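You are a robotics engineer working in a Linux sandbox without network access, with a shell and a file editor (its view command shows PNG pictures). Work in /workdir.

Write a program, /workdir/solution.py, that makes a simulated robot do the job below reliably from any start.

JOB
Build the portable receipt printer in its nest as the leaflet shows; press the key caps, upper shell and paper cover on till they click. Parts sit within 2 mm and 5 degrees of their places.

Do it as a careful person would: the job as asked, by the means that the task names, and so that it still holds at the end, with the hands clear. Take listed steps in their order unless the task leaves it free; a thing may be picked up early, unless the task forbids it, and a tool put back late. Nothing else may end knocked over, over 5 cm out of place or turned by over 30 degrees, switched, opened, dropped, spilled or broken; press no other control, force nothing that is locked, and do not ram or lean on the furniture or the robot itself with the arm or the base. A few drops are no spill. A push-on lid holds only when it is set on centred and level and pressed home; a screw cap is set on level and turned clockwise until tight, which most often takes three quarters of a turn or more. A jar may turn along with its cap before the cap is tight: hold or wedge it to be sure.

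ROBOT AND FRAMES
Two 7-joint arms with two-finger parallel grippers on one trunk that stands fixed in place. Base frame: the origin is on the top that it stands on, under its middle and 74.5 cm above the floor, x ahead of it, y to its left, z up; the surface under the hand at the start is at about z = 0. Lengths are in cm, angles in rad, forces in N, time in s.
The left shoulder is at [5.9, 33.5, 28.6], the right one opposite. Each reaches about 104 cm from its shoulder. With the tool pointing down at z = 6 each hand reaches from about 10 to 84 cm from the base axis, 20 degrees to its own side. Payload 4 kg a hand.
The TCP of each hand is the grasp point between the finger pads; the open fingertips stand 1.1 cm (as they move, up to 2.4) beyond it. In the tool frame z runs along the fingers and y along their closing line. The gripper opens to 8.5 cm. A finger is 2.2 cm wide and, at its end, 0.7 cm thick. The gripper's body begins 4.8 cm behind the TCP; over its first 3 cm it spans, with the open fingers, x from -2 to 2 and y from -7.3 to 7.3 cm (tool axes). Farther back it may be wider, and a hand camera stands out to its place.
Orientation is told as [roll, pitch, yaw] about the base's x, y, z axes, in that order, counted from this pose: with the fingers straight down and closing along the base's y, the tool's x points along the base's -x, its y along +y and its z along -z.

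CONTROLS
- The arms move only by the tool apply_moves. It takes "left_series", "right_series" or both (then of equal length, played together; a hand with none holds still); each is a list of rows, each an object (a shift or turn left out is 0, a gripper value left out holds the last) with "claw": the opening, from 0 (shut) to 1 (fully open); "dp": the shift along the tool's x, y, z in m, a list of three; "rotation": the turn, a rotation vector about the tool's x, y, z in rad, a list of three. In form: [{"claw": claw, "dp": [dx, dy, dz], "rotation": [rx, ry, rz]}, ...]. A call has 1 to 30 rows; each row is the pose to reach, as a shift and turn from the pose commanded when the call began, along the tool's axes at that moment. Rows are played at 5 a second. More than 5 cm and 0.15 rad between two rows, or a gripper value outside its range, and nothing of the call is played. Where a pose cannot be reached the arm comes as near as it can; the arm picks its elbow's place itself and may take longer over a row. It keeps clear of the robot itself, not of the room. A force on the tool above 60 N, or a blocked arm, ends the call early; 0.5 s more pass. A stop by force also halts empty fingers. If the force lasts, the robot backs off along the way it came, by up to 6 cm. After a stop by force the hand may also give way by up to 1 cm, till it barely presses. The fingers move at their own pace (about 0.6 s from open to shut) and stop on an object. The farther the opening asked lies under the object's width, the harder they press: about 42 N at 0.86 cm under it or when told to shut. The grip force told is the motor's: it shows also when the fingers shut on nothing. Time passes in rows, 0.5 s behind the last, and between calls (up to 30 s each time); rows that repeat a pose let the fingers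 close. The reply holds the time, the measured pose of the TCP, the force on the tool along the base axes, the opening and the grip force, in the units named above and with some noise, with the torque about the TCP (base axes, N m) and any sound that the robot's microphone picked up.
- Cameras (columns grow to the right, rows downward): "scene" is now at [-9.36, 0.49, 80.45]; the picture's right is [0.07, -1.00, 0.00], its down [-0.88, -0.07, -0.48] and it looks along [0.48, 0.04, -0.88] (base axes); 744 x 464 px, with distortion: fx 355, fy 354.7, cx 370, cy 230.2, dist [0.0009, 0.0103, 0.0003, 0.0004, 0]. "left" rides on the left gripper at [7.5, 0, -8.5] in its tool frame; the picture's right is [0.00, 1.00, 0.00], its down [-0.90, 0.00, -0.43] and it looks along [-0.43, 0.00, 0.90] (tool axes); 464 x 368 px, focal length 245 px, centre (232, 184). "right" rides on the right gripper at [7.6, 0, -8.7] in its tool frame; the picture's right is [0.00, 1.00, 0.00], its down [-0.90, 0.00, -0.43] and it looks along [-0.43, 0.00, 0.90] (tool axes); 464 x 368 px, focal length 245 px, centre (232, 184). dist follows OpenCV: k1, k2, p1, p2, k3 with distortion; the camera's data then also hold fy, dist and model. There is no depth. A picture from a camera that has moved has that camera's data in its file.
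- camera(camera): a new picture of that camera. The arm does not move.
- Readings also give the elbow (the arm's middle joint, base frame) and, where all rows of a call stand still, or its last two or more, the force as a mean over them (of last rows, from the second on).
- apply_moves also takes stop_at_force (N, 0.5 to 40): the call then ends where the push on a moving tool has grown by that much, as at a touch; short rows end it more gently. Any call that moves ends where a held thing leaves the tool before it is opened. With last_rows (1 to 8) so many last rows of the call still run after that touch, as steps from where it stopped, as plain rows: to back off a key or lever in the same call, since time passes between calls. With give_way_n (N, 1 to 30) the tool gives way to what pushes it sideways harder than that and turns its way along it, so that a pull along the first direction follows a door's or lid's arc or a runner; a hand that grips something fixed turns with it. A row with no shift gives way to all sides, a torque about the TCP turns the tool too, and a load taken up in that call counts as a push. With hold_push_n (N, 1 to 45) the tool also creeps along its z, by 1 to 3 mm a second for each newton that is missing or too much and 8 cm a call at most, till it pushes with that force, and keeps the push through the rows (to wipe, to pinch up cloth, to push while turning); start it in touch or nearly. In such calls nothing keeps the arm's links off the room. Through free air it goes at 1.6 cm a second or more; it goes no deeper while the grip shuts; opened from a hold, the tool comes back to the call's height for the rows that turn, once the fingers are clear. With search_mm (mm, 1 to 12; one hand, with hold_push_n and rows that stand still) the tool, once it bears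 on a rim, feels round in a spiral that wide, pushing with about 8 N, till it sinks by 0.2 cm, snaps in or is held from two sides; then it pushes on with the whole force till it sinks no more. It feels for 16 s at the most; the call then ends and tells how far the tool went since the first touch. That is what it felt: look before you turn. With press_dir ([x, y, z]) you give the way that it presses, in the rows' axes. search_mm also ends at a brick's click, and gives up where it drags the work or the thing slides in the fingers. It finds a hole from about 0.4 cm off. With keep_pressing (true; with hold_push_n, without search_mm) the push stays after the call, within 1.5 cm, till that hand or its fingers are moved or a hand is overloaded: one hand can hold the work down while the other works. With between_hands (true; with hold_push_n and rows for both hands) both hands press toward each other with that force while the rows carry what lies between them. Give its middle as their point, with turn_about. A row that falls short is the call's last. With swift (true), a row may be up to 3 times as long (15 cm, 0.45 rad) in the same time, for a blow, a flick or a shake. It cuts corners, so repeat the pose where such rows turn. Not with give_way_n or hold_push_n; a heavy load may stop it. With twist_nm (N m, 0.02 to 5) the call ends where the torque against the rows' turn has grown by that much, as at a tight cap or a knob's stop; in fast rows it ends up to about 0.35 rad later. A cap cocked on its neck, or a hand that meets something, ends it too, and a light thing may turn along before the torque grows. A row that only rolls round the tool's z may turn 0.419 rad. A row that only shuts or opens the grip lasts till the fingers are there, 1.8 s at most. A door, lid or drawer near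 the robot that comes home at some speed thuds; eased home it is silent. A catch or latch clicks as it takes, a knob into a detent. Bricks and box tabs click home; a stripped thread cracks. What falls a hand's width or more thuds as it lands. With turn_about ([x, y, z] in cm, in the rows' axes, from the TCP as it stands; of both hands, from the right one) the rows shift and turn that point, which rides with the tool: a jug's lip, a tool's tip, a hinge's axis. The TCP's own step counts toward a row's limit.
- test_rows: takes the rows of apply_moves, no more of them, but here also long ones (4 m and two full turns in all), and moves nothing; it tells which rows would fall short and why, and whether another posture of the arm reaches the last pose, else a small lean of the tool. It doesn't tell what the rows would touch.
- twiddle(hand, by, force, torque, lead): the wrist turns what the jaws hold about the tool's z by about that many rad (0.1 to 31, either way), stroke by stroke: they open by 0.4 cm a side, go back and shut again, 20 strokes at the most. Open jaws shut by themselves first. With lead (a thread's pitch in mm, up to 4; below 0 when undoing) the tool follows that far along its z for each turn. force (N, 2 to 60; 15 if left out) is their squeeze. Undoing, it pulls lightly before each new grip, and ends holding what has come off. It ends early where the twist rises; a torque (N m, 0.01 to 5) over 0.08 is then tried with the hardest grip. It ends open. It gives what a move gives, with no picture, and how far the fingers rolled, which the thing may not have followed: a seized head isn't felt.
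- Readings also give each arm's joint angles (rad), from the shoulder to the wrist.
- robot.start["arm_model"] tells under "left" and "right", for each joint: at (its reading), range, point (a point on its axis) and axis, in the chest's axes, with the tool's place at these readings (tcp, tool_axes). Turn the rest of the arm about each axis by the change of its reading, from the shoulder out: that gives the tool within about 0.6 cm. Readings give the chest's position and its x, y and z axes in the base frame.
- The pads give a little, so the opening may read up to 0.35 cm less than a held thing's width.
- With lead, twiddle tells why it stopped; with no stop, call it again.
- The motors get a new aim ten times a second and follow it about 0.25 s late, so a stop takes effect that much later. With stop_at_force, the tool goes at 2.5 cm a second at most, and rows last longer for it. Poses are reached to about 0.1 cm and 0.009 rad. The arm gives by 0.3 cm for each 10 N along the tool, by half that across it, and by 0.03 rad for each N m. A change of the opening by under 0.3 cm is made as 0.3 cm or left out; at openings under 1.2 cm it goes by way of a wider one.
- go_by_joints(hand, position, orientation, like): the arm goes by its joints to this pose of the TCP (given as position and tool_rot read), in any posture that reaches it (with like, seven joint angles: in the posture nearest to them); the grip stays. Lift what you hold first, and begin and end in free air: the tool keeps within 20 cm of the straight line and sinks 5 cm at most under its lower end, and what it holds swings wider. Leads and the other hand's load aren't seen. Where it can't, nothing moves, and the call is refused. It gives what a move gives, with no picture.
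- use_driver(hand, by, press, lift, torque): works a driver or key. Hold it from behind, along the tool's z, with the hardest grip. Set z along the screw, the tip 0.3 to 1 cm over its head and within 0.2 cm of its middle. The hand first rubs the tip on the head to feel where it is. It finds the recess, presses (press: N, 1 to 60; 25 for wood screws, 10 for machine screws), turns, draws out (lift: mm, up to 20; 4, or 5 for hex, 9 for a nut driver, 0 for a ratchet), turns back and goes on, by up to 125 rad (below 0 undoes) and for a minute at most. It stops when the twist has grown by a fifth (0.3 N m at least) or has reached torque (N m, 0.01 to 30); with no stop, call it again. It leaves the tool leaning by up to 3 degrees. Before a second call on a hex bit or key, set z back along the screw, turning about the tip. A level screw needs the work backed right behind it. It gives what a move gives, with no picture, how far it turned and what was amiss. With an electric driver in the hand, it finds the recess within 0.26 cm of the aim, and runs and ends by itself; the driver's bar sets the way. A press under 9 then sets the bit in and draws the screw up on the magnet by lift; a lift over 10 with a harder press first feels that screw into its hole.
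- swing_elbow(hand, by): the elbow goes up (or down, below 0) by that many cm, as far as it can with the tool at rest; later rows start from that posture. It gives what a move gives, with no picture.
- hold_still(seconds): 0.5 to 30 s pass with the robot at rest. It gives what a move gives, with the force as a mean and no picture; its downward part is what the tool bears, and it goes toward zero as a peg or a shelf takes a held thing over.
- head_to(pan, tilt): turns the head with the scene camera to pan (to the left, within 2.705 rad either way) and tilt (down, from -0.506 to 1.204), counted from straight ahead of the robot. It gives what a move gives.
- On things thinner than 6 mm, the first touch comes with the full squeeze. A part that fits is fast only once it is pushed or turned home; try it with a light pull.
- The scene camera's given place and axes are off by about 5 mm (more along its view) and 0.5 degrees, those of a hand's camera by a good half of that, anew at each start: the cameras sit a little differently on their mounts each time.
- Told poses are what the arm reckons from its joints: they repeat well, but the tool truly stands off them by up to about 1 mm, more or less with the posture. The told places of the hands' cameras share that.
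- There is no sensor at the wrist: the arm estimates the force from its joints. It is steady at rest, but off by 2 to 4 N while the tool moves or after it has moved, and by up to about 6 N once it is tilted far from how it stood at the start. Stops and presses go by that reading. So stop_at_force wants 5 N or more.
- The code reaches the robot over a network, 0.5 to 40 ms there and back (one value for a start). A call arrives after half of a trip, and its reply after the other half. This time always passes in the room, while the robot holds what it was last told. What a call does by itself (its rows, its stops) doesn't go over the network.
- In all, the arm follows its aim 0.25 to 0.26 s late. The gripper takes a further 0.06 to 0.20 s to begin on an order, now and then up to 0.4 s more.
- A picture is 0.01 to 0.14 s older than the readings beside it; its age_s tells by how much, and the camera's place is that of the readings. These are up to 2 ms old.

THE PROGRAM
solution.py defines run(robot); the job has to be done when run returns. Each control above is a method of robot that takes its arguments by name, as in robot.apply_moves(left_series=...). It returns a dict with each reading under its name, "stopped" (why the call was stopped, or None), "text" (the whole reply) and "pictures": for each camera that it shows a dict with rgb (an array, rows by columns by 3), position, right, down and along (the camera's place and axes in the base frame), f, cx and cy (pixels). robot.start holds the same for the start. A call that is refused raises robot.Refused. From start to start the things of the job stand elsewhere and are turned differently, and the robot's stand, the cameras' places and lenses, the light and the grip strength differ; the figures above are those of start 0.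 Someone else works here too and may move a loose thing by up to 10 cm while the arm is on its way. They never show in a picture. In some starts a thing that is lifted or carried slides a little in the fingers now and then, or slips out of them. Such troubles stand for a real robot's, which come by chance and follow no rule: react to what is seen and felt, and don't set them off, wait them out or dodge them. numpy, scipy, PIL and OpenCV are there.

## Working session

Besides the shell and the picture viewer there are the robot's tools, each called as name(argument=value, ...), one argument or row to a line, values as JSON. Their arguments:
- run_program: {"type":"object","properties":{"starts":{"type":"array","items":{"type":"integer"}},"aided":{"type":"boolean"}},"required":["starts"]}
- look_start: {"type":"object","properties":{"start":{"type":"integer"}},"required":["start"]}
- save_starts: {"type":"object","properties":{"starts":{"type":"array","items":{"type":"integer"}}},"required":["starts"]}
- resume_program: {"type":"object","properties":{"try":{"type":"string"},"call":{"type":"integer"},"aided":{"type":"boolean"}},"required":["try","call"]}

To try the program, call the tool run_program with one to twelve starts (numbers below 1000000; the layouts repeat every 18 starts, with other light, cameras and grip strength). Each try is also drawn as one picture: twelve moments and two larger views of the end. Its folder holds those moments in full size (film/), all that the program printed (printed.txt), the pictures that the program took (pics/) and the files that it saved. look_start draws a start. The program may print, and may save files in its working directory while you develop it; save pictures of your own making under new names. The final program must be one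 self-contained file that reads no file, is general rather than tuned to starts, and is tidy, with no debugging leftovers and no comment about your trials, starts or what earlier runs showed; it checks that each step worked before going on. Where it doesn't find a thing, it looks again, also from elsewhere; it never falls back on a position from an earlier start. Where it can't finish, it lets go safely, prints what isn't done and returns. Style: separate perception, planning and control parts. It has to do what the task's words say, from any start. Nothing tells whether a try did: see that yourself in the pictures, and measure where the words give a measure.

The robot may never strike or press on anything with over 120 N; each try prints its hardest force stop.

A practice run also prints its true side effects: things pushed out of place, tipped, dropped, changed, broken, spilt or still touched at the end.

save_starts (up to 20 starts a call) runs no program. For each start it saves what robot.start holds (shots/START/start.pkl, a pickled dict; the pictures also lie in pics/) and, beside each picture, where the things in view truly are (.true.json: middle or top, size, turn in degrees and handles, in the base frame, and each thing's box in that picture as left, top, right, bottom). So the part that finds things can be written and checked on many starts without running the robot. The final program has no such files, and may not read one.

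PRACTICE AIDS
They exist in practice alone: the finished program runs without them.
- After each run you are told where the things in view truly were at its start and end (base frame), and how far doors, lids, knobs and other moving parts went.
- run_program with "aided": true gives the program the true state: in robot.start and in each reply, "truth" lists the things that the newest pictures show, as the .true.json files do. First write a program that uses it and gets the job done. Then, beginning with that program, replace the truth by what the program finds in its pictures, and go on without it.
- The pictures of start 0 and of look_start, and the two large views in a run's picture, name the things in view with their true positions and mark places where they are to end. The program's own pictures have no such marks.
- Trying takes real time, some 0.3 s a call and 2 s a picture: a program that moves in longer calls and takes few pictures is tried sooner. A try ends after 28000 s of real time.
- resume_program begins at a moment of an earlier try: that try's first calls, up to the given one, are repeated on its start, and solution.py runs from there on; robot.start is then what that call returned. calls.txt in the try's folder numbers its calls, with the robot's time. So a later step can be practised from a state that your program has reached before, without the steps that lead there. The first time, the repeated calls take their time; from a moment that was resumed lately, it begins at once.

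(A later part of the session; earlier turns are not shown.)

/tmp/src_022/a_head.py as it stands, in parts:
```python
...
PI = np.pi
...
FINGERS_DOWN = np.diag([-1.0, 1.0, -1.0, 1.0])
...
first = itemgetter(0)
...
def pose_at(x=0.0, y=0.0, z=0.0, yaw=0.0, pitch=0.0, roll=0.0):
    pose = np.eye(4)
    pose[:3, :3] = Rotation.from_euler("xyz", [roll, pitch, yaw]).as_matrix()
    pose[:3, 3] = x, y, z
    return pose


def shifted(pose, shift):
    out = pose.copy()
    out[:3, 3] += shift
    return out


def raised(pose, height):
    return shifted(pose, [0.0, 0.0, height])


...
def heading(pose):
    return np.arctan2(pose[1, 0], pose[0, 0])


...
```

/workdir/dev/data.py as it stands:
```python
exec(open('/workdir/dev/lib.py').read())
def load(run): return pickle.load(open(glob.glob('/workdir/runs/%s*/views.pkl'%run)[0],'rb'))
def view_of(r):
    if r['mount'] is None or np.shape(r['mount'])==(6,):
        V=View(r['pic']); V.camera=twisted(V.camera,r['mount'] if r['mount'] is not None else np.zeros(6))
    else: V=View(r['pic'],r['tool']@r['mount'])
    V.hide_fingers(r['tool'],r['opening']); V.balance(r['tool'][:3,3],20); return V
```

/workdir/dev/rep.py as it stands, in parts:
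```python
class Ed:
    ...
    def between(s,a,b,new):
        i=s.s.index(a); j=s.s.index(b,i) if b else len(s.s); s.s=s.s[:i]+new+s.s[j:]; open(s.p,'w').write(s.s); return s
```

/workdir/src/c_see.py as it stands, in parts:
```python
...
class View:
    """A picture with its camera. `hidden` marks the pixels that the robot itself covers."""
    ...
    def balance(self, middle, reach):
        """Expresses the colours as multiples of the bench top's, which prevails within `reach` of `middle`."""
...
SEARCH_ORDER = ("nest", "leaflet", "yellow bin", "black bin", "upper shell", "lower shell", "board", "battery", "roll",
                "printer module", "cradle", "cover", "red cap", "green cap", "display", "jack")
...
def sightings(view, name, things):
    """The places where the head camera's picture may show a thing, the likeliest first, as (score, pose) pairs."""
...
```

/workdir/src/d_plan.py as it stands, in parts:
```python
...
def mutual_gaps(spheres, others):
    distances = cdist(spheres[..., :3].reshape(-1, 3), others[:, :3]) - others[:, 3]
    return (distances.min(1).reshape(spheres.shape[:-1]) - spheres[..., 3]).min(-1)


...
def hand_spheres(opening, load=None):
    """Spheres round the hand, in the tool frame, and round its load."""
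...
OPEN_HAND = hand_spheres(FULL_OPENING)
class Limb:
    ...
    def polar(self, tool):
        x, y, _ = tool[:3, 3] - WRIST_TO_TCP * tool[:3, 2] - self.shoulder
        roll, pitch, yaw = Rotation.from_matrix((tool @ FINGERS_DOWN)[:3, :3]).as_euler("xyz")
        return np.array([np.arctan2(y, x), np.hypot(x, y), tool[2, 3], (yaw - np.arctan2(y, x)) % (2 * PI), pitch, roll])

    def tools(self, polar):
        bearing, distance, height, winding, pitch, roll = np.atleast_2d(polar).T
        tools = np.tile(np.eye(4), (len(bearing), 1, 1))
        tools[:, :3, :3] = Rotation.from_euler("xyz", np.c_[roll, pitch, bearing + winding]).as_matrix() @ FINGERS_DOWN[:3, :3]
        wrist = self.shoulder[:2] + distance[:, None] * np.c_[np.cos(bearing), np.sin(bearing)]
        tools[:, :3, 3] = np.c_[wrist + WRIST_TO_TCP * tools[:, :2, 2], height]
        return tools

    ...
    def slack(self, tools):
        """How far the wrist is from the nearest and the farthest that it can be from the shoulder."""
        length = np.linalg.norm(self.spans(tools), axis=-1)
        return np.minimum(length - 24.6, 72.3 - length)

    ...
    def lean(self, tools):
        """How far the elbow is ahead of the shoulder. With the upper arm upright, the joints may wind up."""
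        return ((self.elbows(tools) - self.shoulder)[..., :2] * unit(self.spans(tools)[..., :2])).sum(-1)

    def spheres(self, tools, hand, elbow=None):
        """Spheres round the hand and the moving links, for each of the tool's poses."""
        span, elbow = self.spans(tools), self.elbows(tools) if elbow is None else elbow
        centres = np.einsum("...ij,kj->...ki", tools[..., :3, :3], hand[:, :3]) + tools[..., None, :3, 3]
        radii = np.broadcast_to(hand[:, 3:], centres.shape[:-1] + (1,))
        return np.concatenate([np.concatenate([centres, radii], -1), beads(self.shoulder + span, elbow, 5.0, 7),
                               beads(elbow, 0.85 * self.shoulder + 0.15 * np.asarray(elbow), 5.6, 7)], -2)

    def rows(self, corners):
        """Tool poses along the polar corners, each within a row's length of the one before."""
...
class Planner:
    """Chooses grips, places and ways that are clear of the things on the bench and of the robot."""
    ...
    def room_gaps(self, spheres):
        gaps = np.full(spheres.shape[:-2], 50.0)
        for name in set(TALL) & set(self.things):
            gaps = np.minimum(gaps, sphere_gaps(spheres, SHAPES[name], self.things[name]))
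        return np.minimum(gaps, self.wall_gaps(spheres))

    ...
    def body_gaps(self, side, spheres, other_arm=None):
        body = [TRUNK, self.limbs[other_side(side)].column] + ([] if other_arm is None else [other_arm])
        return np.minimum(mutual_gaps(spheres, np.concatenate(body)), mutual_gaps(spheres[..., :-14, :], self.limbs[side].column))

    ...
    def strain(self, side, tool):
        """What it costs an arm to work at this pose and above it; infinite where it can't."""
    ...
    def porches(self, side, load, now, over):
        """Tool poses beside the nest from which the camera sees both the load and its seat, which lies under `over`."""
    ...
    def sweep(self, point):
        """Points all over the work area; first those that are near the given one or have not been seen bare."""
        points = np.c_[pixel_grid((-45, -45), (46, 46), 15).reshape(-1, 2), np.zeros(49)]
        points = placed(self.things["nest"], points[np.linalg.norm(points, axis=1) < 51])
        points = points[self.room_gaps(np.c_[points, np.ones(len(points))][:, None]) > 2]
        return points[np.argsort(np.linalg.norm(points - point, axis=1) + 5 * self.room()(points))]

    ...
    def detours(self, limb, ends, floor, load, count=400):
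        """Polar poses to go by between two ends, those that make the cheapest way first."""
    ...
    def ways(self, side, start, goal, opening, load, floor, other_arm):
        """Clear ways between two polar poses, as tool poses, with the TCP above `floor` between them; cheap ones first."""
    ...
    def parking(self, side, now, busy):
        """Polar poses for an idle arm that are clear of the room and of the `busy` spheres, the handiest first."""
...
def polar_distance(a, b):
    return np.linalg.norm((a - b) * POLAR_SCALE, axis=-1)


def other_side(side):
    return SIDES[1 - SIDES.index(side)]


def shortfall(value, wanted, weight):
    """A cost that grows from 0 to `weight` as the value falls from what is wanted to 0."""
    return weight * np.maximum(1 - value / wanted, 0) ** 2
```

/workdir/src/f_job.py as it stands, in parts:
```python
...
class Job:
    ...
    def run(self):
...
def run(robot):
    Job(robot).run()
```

View /workdir/runs/023_start169/film.png

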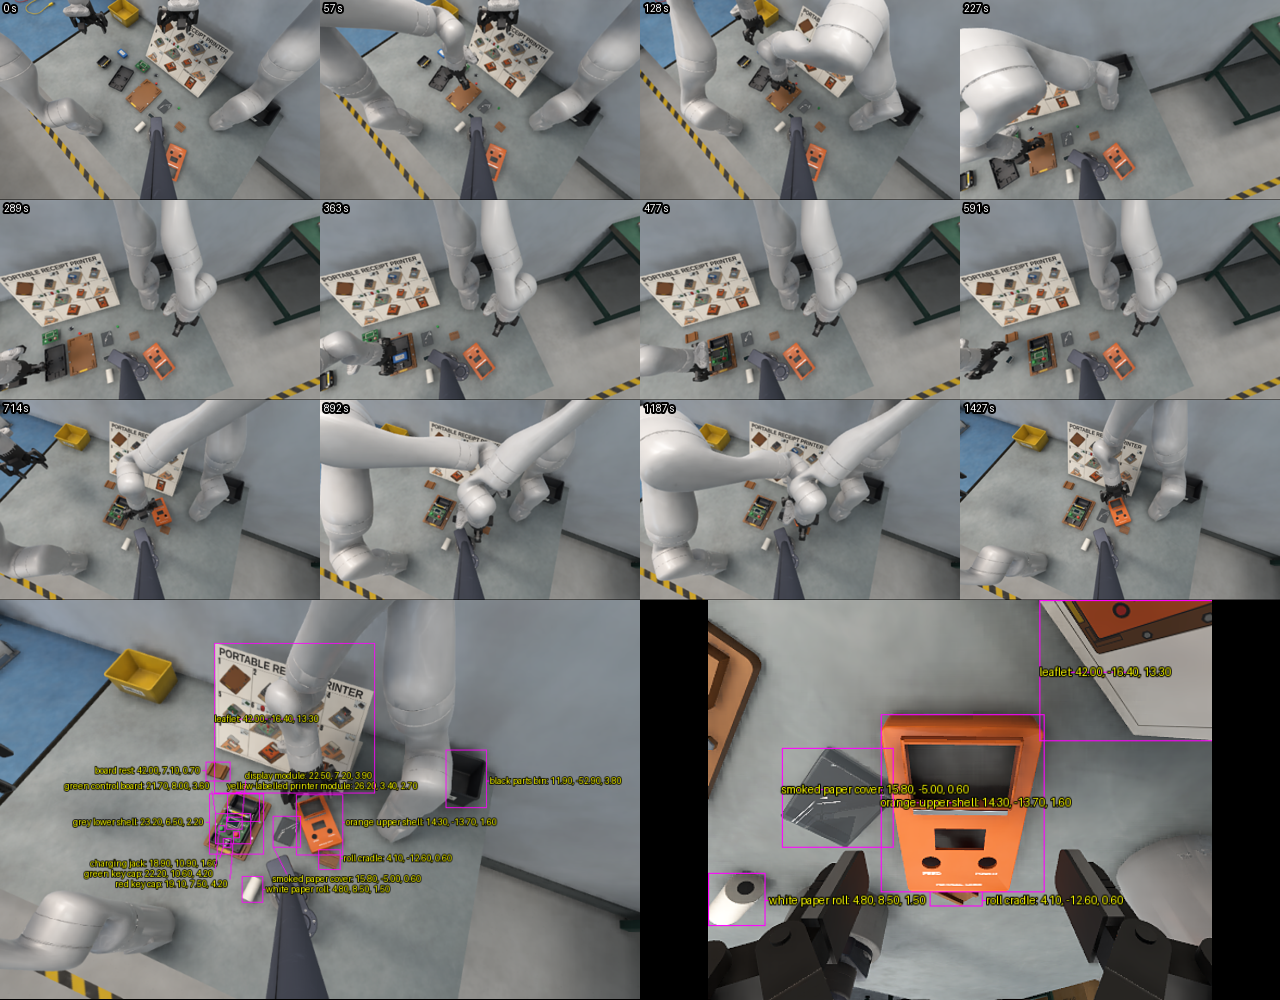

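View /tmp/m0.png

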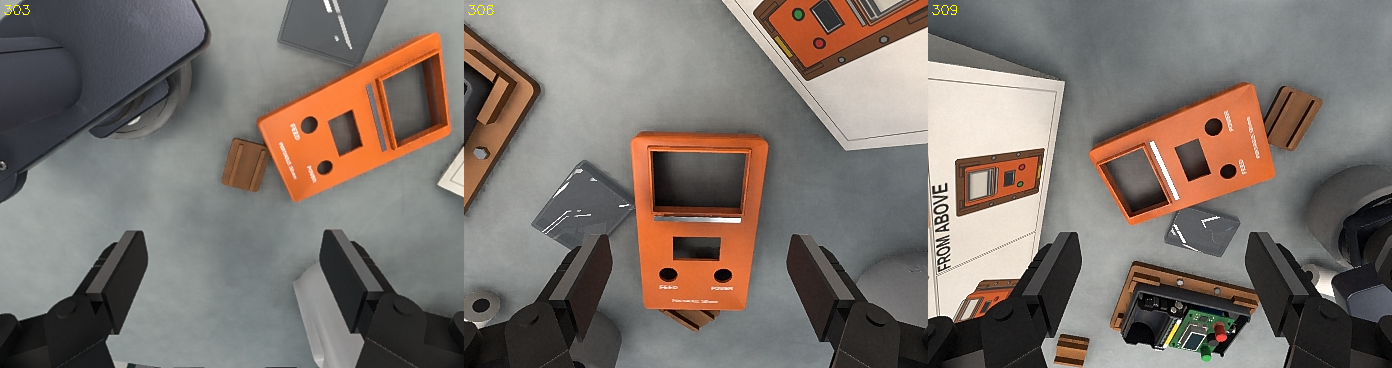

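```bash
cd /workdir; cat > /tmp/t6.py <<'E'
exec(open('/workdir/dev/data.py').read())
import cProfile,pstats
ST=pickle.load(open('/workdir/runs/023_start169/state_275.pkl','rb'))
th=ST['things']; P=Planner(ST['start'],th); P.bench.bare=ST['bare']; P.bench.supports=ST['supports']
R,L=P.limbs['right'],P.limbs['left']
tool=pose_at(3.58,-10.85,15.03,-2.09)@FINGERS_DOWN; lt=pose_at(45.94,33.17,23.89,-2.93)@FINGERS_DOWN
now=R.polar(tool); print(now)
other=L.spheres(lt,OPEN_HAND)
busy=L.spheres(L.tools(np.linspace(L.polar(lt),L.polar(pose_at(18,-14,9,3.1)@FINGERS_DOWN),6)),OPEN_HAND).reshape(-1,4)
sp=R.spheres(tool,OPEN_HAND); print('slack',R.slack(tool),'lean',R.lean(tool),'body',P.body_gaps('right',sp),'room',P.room_gaps(sp))
print('contact gap',mutual_gaps(L.spheres(pose_at(15.94,-14.82,14.84,1.1)@FINGERS_DOWN,OPEN_HAND),sp))
def go():
  for goal in P.parking('right',now,busy)[:8]:
    t=time.process_time(); w=list(islice(P.ways('right',now,goal,8.5,None,9.0,other),1)); print(goal,len(w) and len(w[0]),'%.2f'%(time.process_time()-t))
cProfile.run('go()','/tmp/prof'); pstats.Stats('/tmp/prof').sort_stats('cumtime').print_stats(14)
E
OMP_NUM_THREADS=1 python3 /tmp/t6.py | cut -c1-150
```

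```text
[ 1.679 22.281 15.03   2.514  0.     0.   ]
slack 3.6949746951645075 lean 2.582513131232206 body 3.470803063023884 room 18.64811463455215
contact gap -2.090600504878467
[-2.4   32.    13.     2.514  0.     0.   ] 0 0.69
[-2.4   40.    24.     2.514  0.     0.   ] 0 0.79
[-2.4   25.    10.5    2.514  0.     0.   ] 0 1.05
[-2.7   32.    13.     2.514  0.     0.   ] 0 1.16
[-2.7   40.    24.     2.514  0.     0.   ] 0 0.92
[-2.1   32.    13.     2.514  0.     0.   ] 0 0.64
[-2.7   25.    10.5    2.514  0.     0.   ] 0 0.84
[-2.1   25.    10.5    2.514  0.     0.   ] 0 0.57
Fri Dec 25 10:08:44 2026    /tmp/prof

         2907112 function calls (2907064 primitive calls) in 6.655 seconds

   Ordered by: cumulative time
   List reduced from 193 to 14 due to restriction <14>

   ncalls  tottime  percall  cumtime  percall filename:lineno(function)
        1    0.000    0.000    6.655    6.655 {built-in method builtins.exec}
        1    0.000    0.000    6.655    6.655 <string>:1(<module>)
        1    0.000    0.000    6.655    6.655 /tmp/t6.py:12(go)
        8    0.016    0.002    6.649    0.831 /workdir/src/d_plan.py:362(ways)
     2716    0.006    0.000    6.157    0.002 /workdir/src/d_plan.py:389(<genexpr>)
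     3840    0.020    0.000    6.151    0.002 /workdir/src/d_plan.py:381(joins)
     3848    0.054    0.000    6.045    0.002 /workdir/src/d_plan.py:375(clear)
     3856    0.035    0.000    5.142    0.001 /workdir/src/d_plan.py:367(margins)
     3857    0.029    0.000    1.764    0.000 /workdir/src/d_plan.py:174(body_gaps)
     3857    0.047    0.000    1.762    0.000 /workdir/src/d_plan.py:162(room_gaps)
     7715    0.428    0.000    1.731    0.000 /workdir/src/d_plan.py:37(mutual_gaps)
    15428    0.367    0.000    1.462    0.000 /workdir/src/d_plan.py:31(sphere_gaps)
     3857    0.130    0.000    1.165    0.000 /workdir/src/d_plan.py:114(spheres)
```

```bash
cd /workdir; cat > /tmp/e2.py <<'E'
exec(open('/workdir/dev/rep.py').read())
e=Ed('d_plan.py')
e.between('    def porches(','    def sweep(','''    def porches(self, side, load, now, over):
        """Tool poses beside the nest from which a load goes the last bit to its seat, which lies under `over`."""
        toll, limb, found = self.toll(load), self.limbs[side], []
        for angle, distance in product(np.arange(8) * PI / 4, (6, 8, 10, 12)):
            tool = shifted(over, pose_at(yaw=heading(over) + angle)[:3, 0] * distance)
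            room = self.room_gaps(limb.spheres(tool, hand_spheres(load.grip.width, load)))
            cost = (self.strain(side, raised(tool, -3)) + shortfall(room, 6, 6) + 2 * toll(tool[None])[0]
                    + 0.3 * distance + 0.08 * np.linalg.norm((tool - now)[:2, 3]))
            if np.isfinite(cost) and room > 1.5:
                found.append((cost, tool))
        return [tool for _, tool in sorted(found, key=first)[:9:3]] + [over]

''')
e.between('    def ways(','    def parking(','''    def ways(self, side, start, goal, opening, load, floor, other_arm):
        """Clear ways between two polar poses, as tool poses, with the TCP above `floor` between them; roomy ones first."""
        limb, hand, ends = self.limbs[side], hand_spheres(opening, load), np.array([start, goal])
        ends[:, 2] = np.maximum(ends[:, 2], floor)

        def margins(tools):
            spheres = limb.spheres(tools, hand)
            return np.array([limb.slack(tools), limb.lean(tools), self.body_gaps(side, spheres, other_arm),
                             self.room_gaps(spheres)])

        anchors = limb.tools([start, goal, *ends])
        tightest = margins(anchors)[:, None] - 0.3

        def clear(polar, wanted):
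            """Near its ends, a way may be as tight as they are."""
            tools = limb.tools(polar)
            allowed = (tightest + 0.08 * cdist(tools[:, :2, 3], anchors[:, :2, 3])).min(-1)
            return (margins(tools) >= np.minimum(allowed, np.c_[wanted])).all(0)

        def joins(a, b, wanted):
            return clear(np.linspace(a, b, int(polar_distance(a, b) / 2.5) + 2), wanted).all()

        for wanted in ([0, 7, 3.0, 2.5], [0, 1, 1.5, 1.8]):
            trees, points = [[[end]] for end in ends], self.detours(limb, ends, floor, load)
            for point in points[clear(points, wanted)][:120]:
                routes = []
                for tree in trees:
                    nearest = sorted(tree[1:], key=lambda route: polar_distance(route[-1], point))[:2]
                    for route in islice((route for route in [tree[0], *nearest] if joins(route[-1], point, wanted)), 1):
                        tree.append([*route, point])
                        routes.append(route)
                if len(routes) == 2:
                    yield limb.rows([start, *routes[0], point, *routes[1][::-1], goal])

''')
e=Ed('e_control.py')
e('''        for _ in range(2):
            ways = self.planner.ways(arm.side, arm.polar, arm.limb.polar(goal), max(arm.opening, opening or 0), arm.load,
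                                     arm.floor, self.arms[other_side(arm.side)].spheres)
''','''        width, other_arm = max(arm.opening, opening or 0), self.arms[other_side(arm.side)].spheres
        if mutual_gaps(arm.limb.spheres(np.array([goal, *then]), hand_spheres(width, arm.load)), other_arm).min() < 2.5:
            return False
        for _ in range(2):
            ways = self.planner.ways(arm.side, arm.polar, arm.limb.polar(goal), width, arm.load, arm.floor, other_arm)
''')
E
python3 /tmp/e2.py; OMP_NUM_THREADS=1 python3 /tmp/t6.py | cut -c1-150 | head -12
cat > /tmp/t7.py <<'E'
exec(open('/workdir/dev/data.py').read())
S=pickle.load(open('/workdir/shots/7/start.pkl','rb'))
t=time.process_time(); w=time.time()
V=View(S['pictures']['scene']); V.balance(np.array([25.,0,0]),45); th={}
for n in SEARCH_ORDER:
    f=sightings(V,n,th)
    if f: th[n]=f[0][1]
print(time.process_time()-t,time.time()-w)
E
OMP_NUM_THREADS=1 OPENBLAS_NUM_THREADS=1 python3 /tmp/t7.py; python3 /tmp/t7.py
```

```text
[ 1.679 22.281 15.03   2.514  0.     0.   ]
slack 3.6949746951645075 lean 2.582513131232206 body 3.470803063023884 room 18.64811463455215
contact gap -2.090600504878467
[-2.4   32.    13.     2.514  0.     0.   ] 0 1.42
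[-2.4   40.    24.     2.514  0.     0.   ] 0 1.56
[-2.4   25.    10.5    2.514  0.     0.   ] 0 1.38
[-2.7   32.    13.     2.514  0.     0.   ] 0 1.48
[-2.7   40.    24.     2.514  0.     0.   ] 0 1.58
[-2.1   32.    13.     2.514  0.     0.   ] 0 1.42
[-2.7   25.    10.5    2.514  0.     0.   ] 0 1.53
[-2.1   25.    10.5    2.514  0.     0.   ] 0 1.30
Fri Dec 25 10:11:11 2026    /tmp/prof
11.764421786 11.739955186843872
14.196852452 13.865685224533081
```

```bash
cd /workdir && wc -l src/*.py && cat dev/cfg.py && cat dev/mk.sh && cat src/a_head.py
```

```text
    82 src/a_head.py
   191 src/b_model.py
   538 src/c_see.py
   419 src/d_plan.py
   184 src/e_control.py
   497 src/f_job.py
  1911 total
PATCH='/workdir/dev/p_cmp.py'; CAP=1400
#!/bin/bash
cd /workdir
if [ "$1" = final ]; then cat src/[a-f]_*.py > solution.py; else cat src/[a-f]_*.py dev/tail.py > solution.py; fi
python3 -m py_compile solution.py && wc -l solution.py
"""Builds the portable receipt printer in its nest, in the order of the leaflet.

Lengths are in cm, angles in rad, forces in N. A pose is a 4 x 4 matrix in the base frame.
The file has five parts: models of the things, perception, planning, control, and the job.
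"""
from collections import namedtuple
from itertools import islice, product
from operator import itemgetter

import cv2
import numpy as np
from scipy.spatial.distance import cdist
from scipy.spatial.transform import Rotation

PI = np.pi
SIDES = ("left", "right")
FINGERS_DOWN = np.diag([-1.0, 1.0, -1.0, 1.0])
CORNERS = np.array(list(product((-1, 1), repeat=3)), float)
first = itemgetter(0)


class Trouble(Exception):
    """A step did not work."""


class Missing(Trouble):
    """A part was not found, though it was looked for everywhere."""


def pose_at(x=0.0, y=0.0, z=0.0, yaw=0.0, pitch=0.0, roll=0.0):
    pose = np.eye(4)
    pose[:3, :3] = Rotation.from_euler("xyz", [roll, pitch, yaw]).as_matrix()
    pose[:3, 3] = x, y, z
    return pose


def shifted(pose, shift):
    out = pose.copy()
    out[:3, 3] += shift
    return out


def raised(pose, height):
    return shifted(pose, [0.0, 0.0, height])


def twisted(pose, twist):
    """The pose after a shift and a turn (a rotation vector) along its own axes."""
    step = np.eye(4)
    step[:3, :3] = Rotation.from_rotvec(twist[3:]).as_matrix()
    step[:3, 3] = twist[:3]
    return pose @ step


def inverse(pose):
    return np.linalg.inv(pose)


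def twist_between(a, b):
    step = inverse(a) @ b
    return np.r_[step[:3, 3], Rotation.from_matrix(step[:3, :3]).as_rotvec()]


def placed(pose, points):
    return np.asarray(points, float) @ pose[:3, :3].T + pose[:3, 3]


def heading(pose):
    return np.arctan2(pose[1, 0], pose[0, 0])


def levelled(pose, height):
    return pose_at(*pose[:2, 3], height, heading(pose))


def wrapped(angle):
    return (angle + PI) % (2 * PI) - PI


def unit(v):
    return v / np.maximum(np.linalg.norm(v, axis=-1, keepdims=True), 1e-9)
```

```bash
cd /workdir && cat src/b_model.py
```

```text
# ======================================================================== models of the things

# Colours are given as multiples of the bench top's colour in the same picture.
BENCH = (1.0, 1.0, 1.0)
BROWN = (1.07, 0.72, 0.48)
YELLOW = (1.58, 1.3, 0.46)
STEEL = (1.35, 1.3, 1.3)
WHITE = (1.58, 1.5, 1.45)
PAPER = (1.45, 1.38, 1.3)
GREY = (0.56, 0.55, 0.58)
BLACK = (0.34, 0.34, 0.36)
CHARCOAL = (0.44, 0.43, 0.46)
SHADE = (0.46, 0.39, 0.36)
ORANGE = (1.56, 0.8, 0.42)
BLUE = (0.52, 0.86, 1.27)
PCB = (0.46, 0.78, 0.52)
GREEN = (0.56, 1.14, 0.66)
RED = (1.42, 0.55, 0.52)
GLASS = (0.3, 0.38, 0.42)
SMOKE = (0.62, 0.63, 0.66)

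# A solid is a box, or a cylinder along one of its axes. Its edges are traced in pictures if `traced`.
Solid = namedtuple("Solid", "centre half colour axis fillet traced")
# A grip: its place on the part, the fingertips' height, the closing line's direction and the width held. Seating the
# part with it has a `risk`, infinite where the fingers have no room; the part is let go `release` above its seat.
Grip = namedtuple("Grip", "x y tip direction width risk release")
NO_ROOM = np.inf
# Where a part goes: on which host, at which pose there, and how far above that it first meets its guides. It is
# pushed on in the grip till it `clicks`, or afterwards at the point `press`.
Seat = namedtuple("Seat", "host pose lead clicks press", defaults=(False, None))


def box(x, y, hx, hy, z0, z1, colour, fillet=0.0, traced=True, axis=-1):
    return Solid((x, y, (z0 + z1) / 2), (hx, hy, (z1 - z0) / 2), colour, axis, fillet, traced)


def post(x, y, r, z0, z1, colour, traced=True):
    return box(x, y, r, r, z0, z1, colour, traced=traced, axis=2)


def mirrored(solids, axes=(0,)):
    for axis in axes:
        flip = np.where(np.arange(3) == axis, -1, 1)
        solids = solids + [s._replace(centre=tuple(flip * s.centre)) for s in solids]
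    return solids


def tray(x, y, hx, hy, wall, z0, z1, colour, traced=True):
    return ([box(x + s * (hx - wall / 2), y, wall / 2, hy, z0, z1, colour, traced=traced) for s in (-1, 1)]
            + [box(x, y + s * (hy - wall / 2), hx, wall / 2, z0, z1, colour, traced=traced) for s in (-1, 1)])


class Shape:
    """A thing made of solids, in a frame whose origin lies under its middle."""

    def __init__(self, solids, fold=1, grips=(), seat=None, rests=(0.0,), lean=0.0, clear=False, sheens=(0.0,)):
        self.solids, self.grips, self.seat = solids, grips, seat
        self.fold = fold        # how many turns about z look alike; 0 for a round thing
        self.rests = rests      # the heights at which it may lie
        self.lean = lean        # how far it leans about its x axis as it stands
        self.clear = clear
        self.sheens = sheens    # how much white light its surface may mirror
        self.centres = np.array([s.centre for s in solids], float)
        self.halves = np.array([s.half for s in solids], float)
        self.colours = np.array([s.colour for s in solids], float)
        self.round = np.array([[s.axis >= 0 and k != s.axis for k in range(3)] for s in solids])
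        low, high = (self.centres - self.halves).min(0), (self.centres + self.halves).max(0)
        self.middle, self.half, self.top = (low + high) / 2, (high - low) / 2, high[2]
        self.corners = self.middle + CORNERS * self.half
        self.radius = float(np.hypot(*self.half[:2]))
        self.turns = [pose_at(yaw=2 * PI * k / (fold or 16)) for k in range(fold or 16)]

    def lying(self, x, y, yaw, z=None):
        return pose_at(x, y, self.rests[0] if z is None else z, yaw, roll=self.lean)


def across(width, tip, direction, risk=0.0, slides=(0.0,), x=0.0, y=0.0, release=0.0):
    """Grips across a part, set off sideways by each of the slides."""
    return [Grip(x - s * np.sin(direction), y + s * np.cos(direction), tip, direction, width, risk, release) for s in slides]


def key_cap(colour, x):
    return Shape([post(0, 0, 0.64, 0, 1.18, colour)], fold=0,
                 grips=across(1.3, 0.45, 0) + across(1.3, 0.3, 0, NO_ROOM, slides=(0.6, -0.6)),
                 seat=Seat("board", pose_at(x, -1.5, 0.57), 0.55, clicks=True))


def parts_bin(colour):
    return Shape([box(0, 0, 8.0, 5.75, 0, 0.4, tuple(0.7 * c for c in colour), traced=False)]
                 + tray(0, 0, 8.5, 6.25, 0.6, 0, 7.5, colour), fold=2)


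SHAPES = {
    "leaflet": Shape(
        [box(0, 14.85, 21, 14.85, 0, 0.3, PAPER), box(0, 27.6, 18.5, 0.9, 0.3, 0.31, (0.8, 0.72, 0.7), traced=False)]
        + [box(x, y, 2.2, 2.2, 0.3, 0.31, (1.0, 0.8, 0.7), traced=False)
           for x, y in [*product((-15, -5, 5, 15), (21, 12.8)), (-15, 4), (-2.5, 4.8), (12.5, 4.6)]], lean=1.1),
    "yellow bin": parts_bin((1.35, 1.0, 0.25)),
    "black bin": parts_bin((0.36, 0.34, 0.36)),
    "nest": Shape(
        [box(0, 0, 6.24, 8.83, 0, 0.81, BROWN, fillet=0.12), box(0, -8.19, 1.81, 0.41, 0.81, 0.82, YELLOW)]
        + mirrored([box(4.98, 6.7, 0.27, 1.6, 0.8, 1.7, BROWN, traced=False), box(3.6, 8.1, 1.0, 0.27, 0.8, 1.7, BROWN, traced=False),
                    box(4.6, 6.7, 0.12, 1.6, 0.8, 1.4, BROWN, traced=False), box(3.6, 7.7, 1.0, 0.12, 0.8, 1.4, BROWN, traced=False),
                    post(5.5, 2.5, 0.38, 0.8, 1.13, STEEL)], (0, 1))),
    "upper shell": Shape(
        [box(0, 0, 4.4, 7.5, 0, 1.95, ORANGE, fillet=0.08), box(0, -1.0, 1.79, 1.08, 1.95, 1.96, SHADE),
         box(0, 4.64, 3.02, 2.11, 1.95, 1.96, SHADE, traced=False), box(0, 1.7, 3.1, 0.21, 1.95, 2.14, BENCH)]
        + mirrored([post(2.2, -3.6, 0.71, 1.95, 1.96, SHADE)]) + tray(0, 4.64, 3.24, 2.33, 0.22, 1.95, 2.58, ORANGE),
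        grips=across(6.48, 1.88, 0, y=3.5) + across(4.66, 2.05, PI / 2, 3.0, y=4.64),
        seat=Seat("lower shell", pose_at(z=1.8), 1.7, press=(0, 0.75, 1.95))),
    "lower shell": Shape(
        [box(0, 0, 4.3, 7.4, 0, 0.24, GREY, traced=False)] + tray(0, 0, 4.39, 7.49, 0.25, 0, 1.79, GREY)
        + mirrored([post(3.0, -4.65, 0.3, 0.24, 2.28, GREY), post(3.0, 0.45, 0.3, 0.24, 2.28, GREY),
                    box(2.55, -4.23, 0.95, 0.11, 0.24, 1.04, GREY), box(2.55, -0.17, 0.95, 0.11, 0.24, 1.04, GREY),
                    box(3.55, -0.75, 0.11, 0.66, 0.24, 1.04, GREY), box(3.55, -3.65, 0.11, 0.66, 0.24, 1.04, GREY),
                    box(2.51, 1.17, 1.11, 0.13, 0.24, 1.9, GREY), box(3.92, 4.3, 0.24, 1.2, 0.24, 1.3, GREY, traced=False),
                    box(0.86, -5.97, 0.11, 1.27, 0.24, 0.73, GREY)])
        + [box(0, -4.79, 0.94, 0.11, 0.24, 0.68, GREY), box(0, -7.25, 0.4, 0.02, 0.42, 1.22, BENCH, axis=1, traced=False)],
        grips=(across(0.24, 1.12, 0, x=4.28, y=-2.1) + across(0.24, 1.12, 0, x=-4.28, y=-2.1)
               + across(0.24, 0.7, PI / 2, y=7.38)),
        seat=Seat("nest", pose_at(z=0.8), 1.0)),
    "board": Shape(
        [box(0, 0, 3.8, 3.0, 0, 0.15, PCB), post(0, -1.6, 0.68, 0.15, 1.06, BLACK), post(2.2, -1.5, 0.72, 0.15, 0.18, RED)]
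        + tray(0, 1.1, 1.99, 1.26, 0.19, 0.15, 0.62, PAPER)
        + mirrored([box(2.85, 0.86, 0.46, 0.46, 0.15, 0.23, BLACK), box(2.2, -1.5, 0.4, 0.4, 0.15, 0.49, STEEL),
                    post(2.2, -1.5, 0.16, 0.49, 1.05, BENCH, traced=False)]),
        rests=(1.4, 0.0), sheens=(0.0, 0.33),
        grips=across(7.6, -0.35, 0, slides=(0, 1.2, -1.2)) + across(3.94, 0.33, 0, y=1.1) + across(6.0, -0.35, PI / 2, NO_ROOM),
        seat=Seat("lower shell", pose_at(0, -2.1, 2.25), 0.6)),
    "battery": Shape(
        [box(0, 0, 3.32, 1.82, 0, 1.88, BLUE, fillet=0.5), box(0, 0, 2.02, 1.02, 1.88, 1.89, WHITE)], fold=2,
        grips=across(3.7, 1.15, PI / 2, slides=(0, 0.4, -0.4)) + across(6.7, 0.8, 0, NO_ROOM),
        seat=Seat("lower shell", pose_at(0, -2.18, 0.24), 0.85)),
    "roll": Shape(
        [box(0, 0, 2.85, 1.5, 0, 3.0, WHITE, axis=0)], fold=2, rests=(0.0, 0.8),
        grips=across(5.7, 2.3, 0, release=1.55) + across(3.0, 1.0, PI / 2, 6.0, slides=(0, 1.2, -1.2), release=2.85),
        seat=Seat("upper shell", pose_at(0, 4.92, -1.2), 3.85)),
    "printer module": Shape(
        [box(0, 0, 3.05, 2.6, 0, 0.9, (0.24, 0.24, 0.27), traced=False), box(0, -2.6, 3.05, 0.1, 0, 2.6, BLACK),
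         box(0, 2.05, 3.05, 0.7, 0, 2.9, BLACK, traced=False), box(0, 2.48, 2.77, 0.26, 2.95, 3.12, STEEL),
         box(0, 2.48, 2.0, 0.26, 3.12, 3.13, YELLOW), box(0, 1.97, 2.62, 0.17, 2.9, 2.95, GREY, traced=False)]
        + mirrored([box(3.19, 0.03, 0.11, 2.73, 0, 3.05, CHARCOAL), box(2.99, 1.97, 0.13, 0.7, 2.95, 3.09, STEEL),
                    box(3.4, 0, 0.15, 2.4, 0.8, 2.3, BLACK, traced=False)]),
        grips=across(7.1, 2.35, 0, slides=(0.6, 0)) + across(5.5, 1.75, PI / 2, 6.0),
        seat=Seat("lower shell", pose_at(0, 4.24, 0.24, PI), 1.75)),
    "cradle": Shape([box(0, 0, 2.5, 2.0, 0, 0.58, BROWN)] + mirrored([box(0, 1.0, 2.0, 0.2, 0.6, 1.1, BROWN, traced=False)], (1,)),
                    fold=2),
    "cover": Shape(
        [box(0, 0, 3.51, 2.61, 0, 1.17, SMOKE, fillet=0.06)], fold=2, clear=True,
        grips=across(7.0, 0.4, 0) + across(5.2, 0.4, PI / 2, slides=(0, 1, -1)),
        seat=Seat("upper shell", pose_at(0, 4.64, 1.95), 0.7, clicks=True)),
    "red cap": key_cap(RED, 2.2),
    "green cap": key_cap(GREEN, -2.2),
    "display": Shape(
        [box(0, 0, 1.7, 1.0, 0, 1.23, STEEL), box(0, 0, 1.52, 0.82, 1.23, 1.24, GLASS)], fold=2, sheens=(0.0, 0.3, 1.7),
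        grips=across(3.4, 0.6, 0) + across(2.0, 0.3, PI / 2, NO_ROOM, slides=(0, 0.8, -0.8)),
        seat=Seat("board", pose_at(0, 1.1, 0.16), 0.55)),
    "jack": Shape(
        [box(-0.17, 0, 0.94, 0.64, 0, 1.09, CHARCOAL, fillet=0.06), box(-0.7, 0, 0.12, 0.67, 0, 1.12, STEEL),
         box(0.18, 0, 0.22, 0.12, 1.09, 1.15, STEEL), box(0.94, 0, 0.17, 0.3, 0.28, 0.88, STEEL, axis=0, traced=False)],
        sheens=(0.0, 0.3, 1.7), grips=across(1.3, 0.55, PI / 2, x=-0.45) + across(2.2, 0.3, 0, NO_ROOM),
        seat=Seat("lower shell", pose_at(0, -6.02, 0.24, -PI / 2), 0.55)),
    "board rest": Shape([box(0, 0, 3.0, 2.2, 0, 1.4, BROWN, traced=False)], fold=2),
}
# The wall, and the ground at and behind it, in a level frame at the leaflet's lower edge.
WALL = Shape([box(0, 69.5, 300, 50, -75, 200, BENCH)])
BACKGROUND = Shape([box(0, 44, 70, 30, 0, 0.1, BENCH)])
TALL = ("leaflet", "yellow bin", "black bin")
STEPS = ("lower shell", "jack", "battery", "printer module", "board", "red cap", "green cap", "display",
         "upper shell", "roll", "cover")

FULL_OPENING = 8.5


def fingertip(opening):
    """How far the fingertips stand beyond the TCP."""
    return float(np.interp(opening, [0, 2.1, 4.3, 5.5, 6.8, 7.6, 8.5], [2.39, 2.4, 2.21, 2.01, 1.72, 1.46, 1.1]))


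def hand_boxes(opening, whole=True):
    """Centres and half sizes of boxes round the fingers and, for the whole hand, its body and cameras; in the tool frame."""
    w, t = opening / 2, fingertip(opening)
    finger = [(-1.1, 1.1, w, w + 0.72, t - 3.8, t), (-1.1, 1.1, w + 0.7, w + 1.28, t - 3.8, t - 0.55),
              (-1.9, 1.9, w - 0.1, w + 3.1, t - 6.0, t - 3.6), (-2.0, 2.0, 0.0, 6.4 + 0.22 * w, -9.2, -4.8)]
    spans = finger + [(a, b, -d, -c, e, f) for a, b, c, d, e, f in finger]
    if whole:
        spans += [(-5.8, 3.8, -2.2, 2.2, -12.2, -8.2), (3.8, 10.5, -2.3, 2.3, -13.0, -8.0), (3.8, 8.8, -4.6, 4.6, -17.6, -13.2)]
    spans = np.array(spans).reshape(-1, 3, 2)
    return spans.mean(2), (spans[..., 1] - spans[..., 0]) / 2
```

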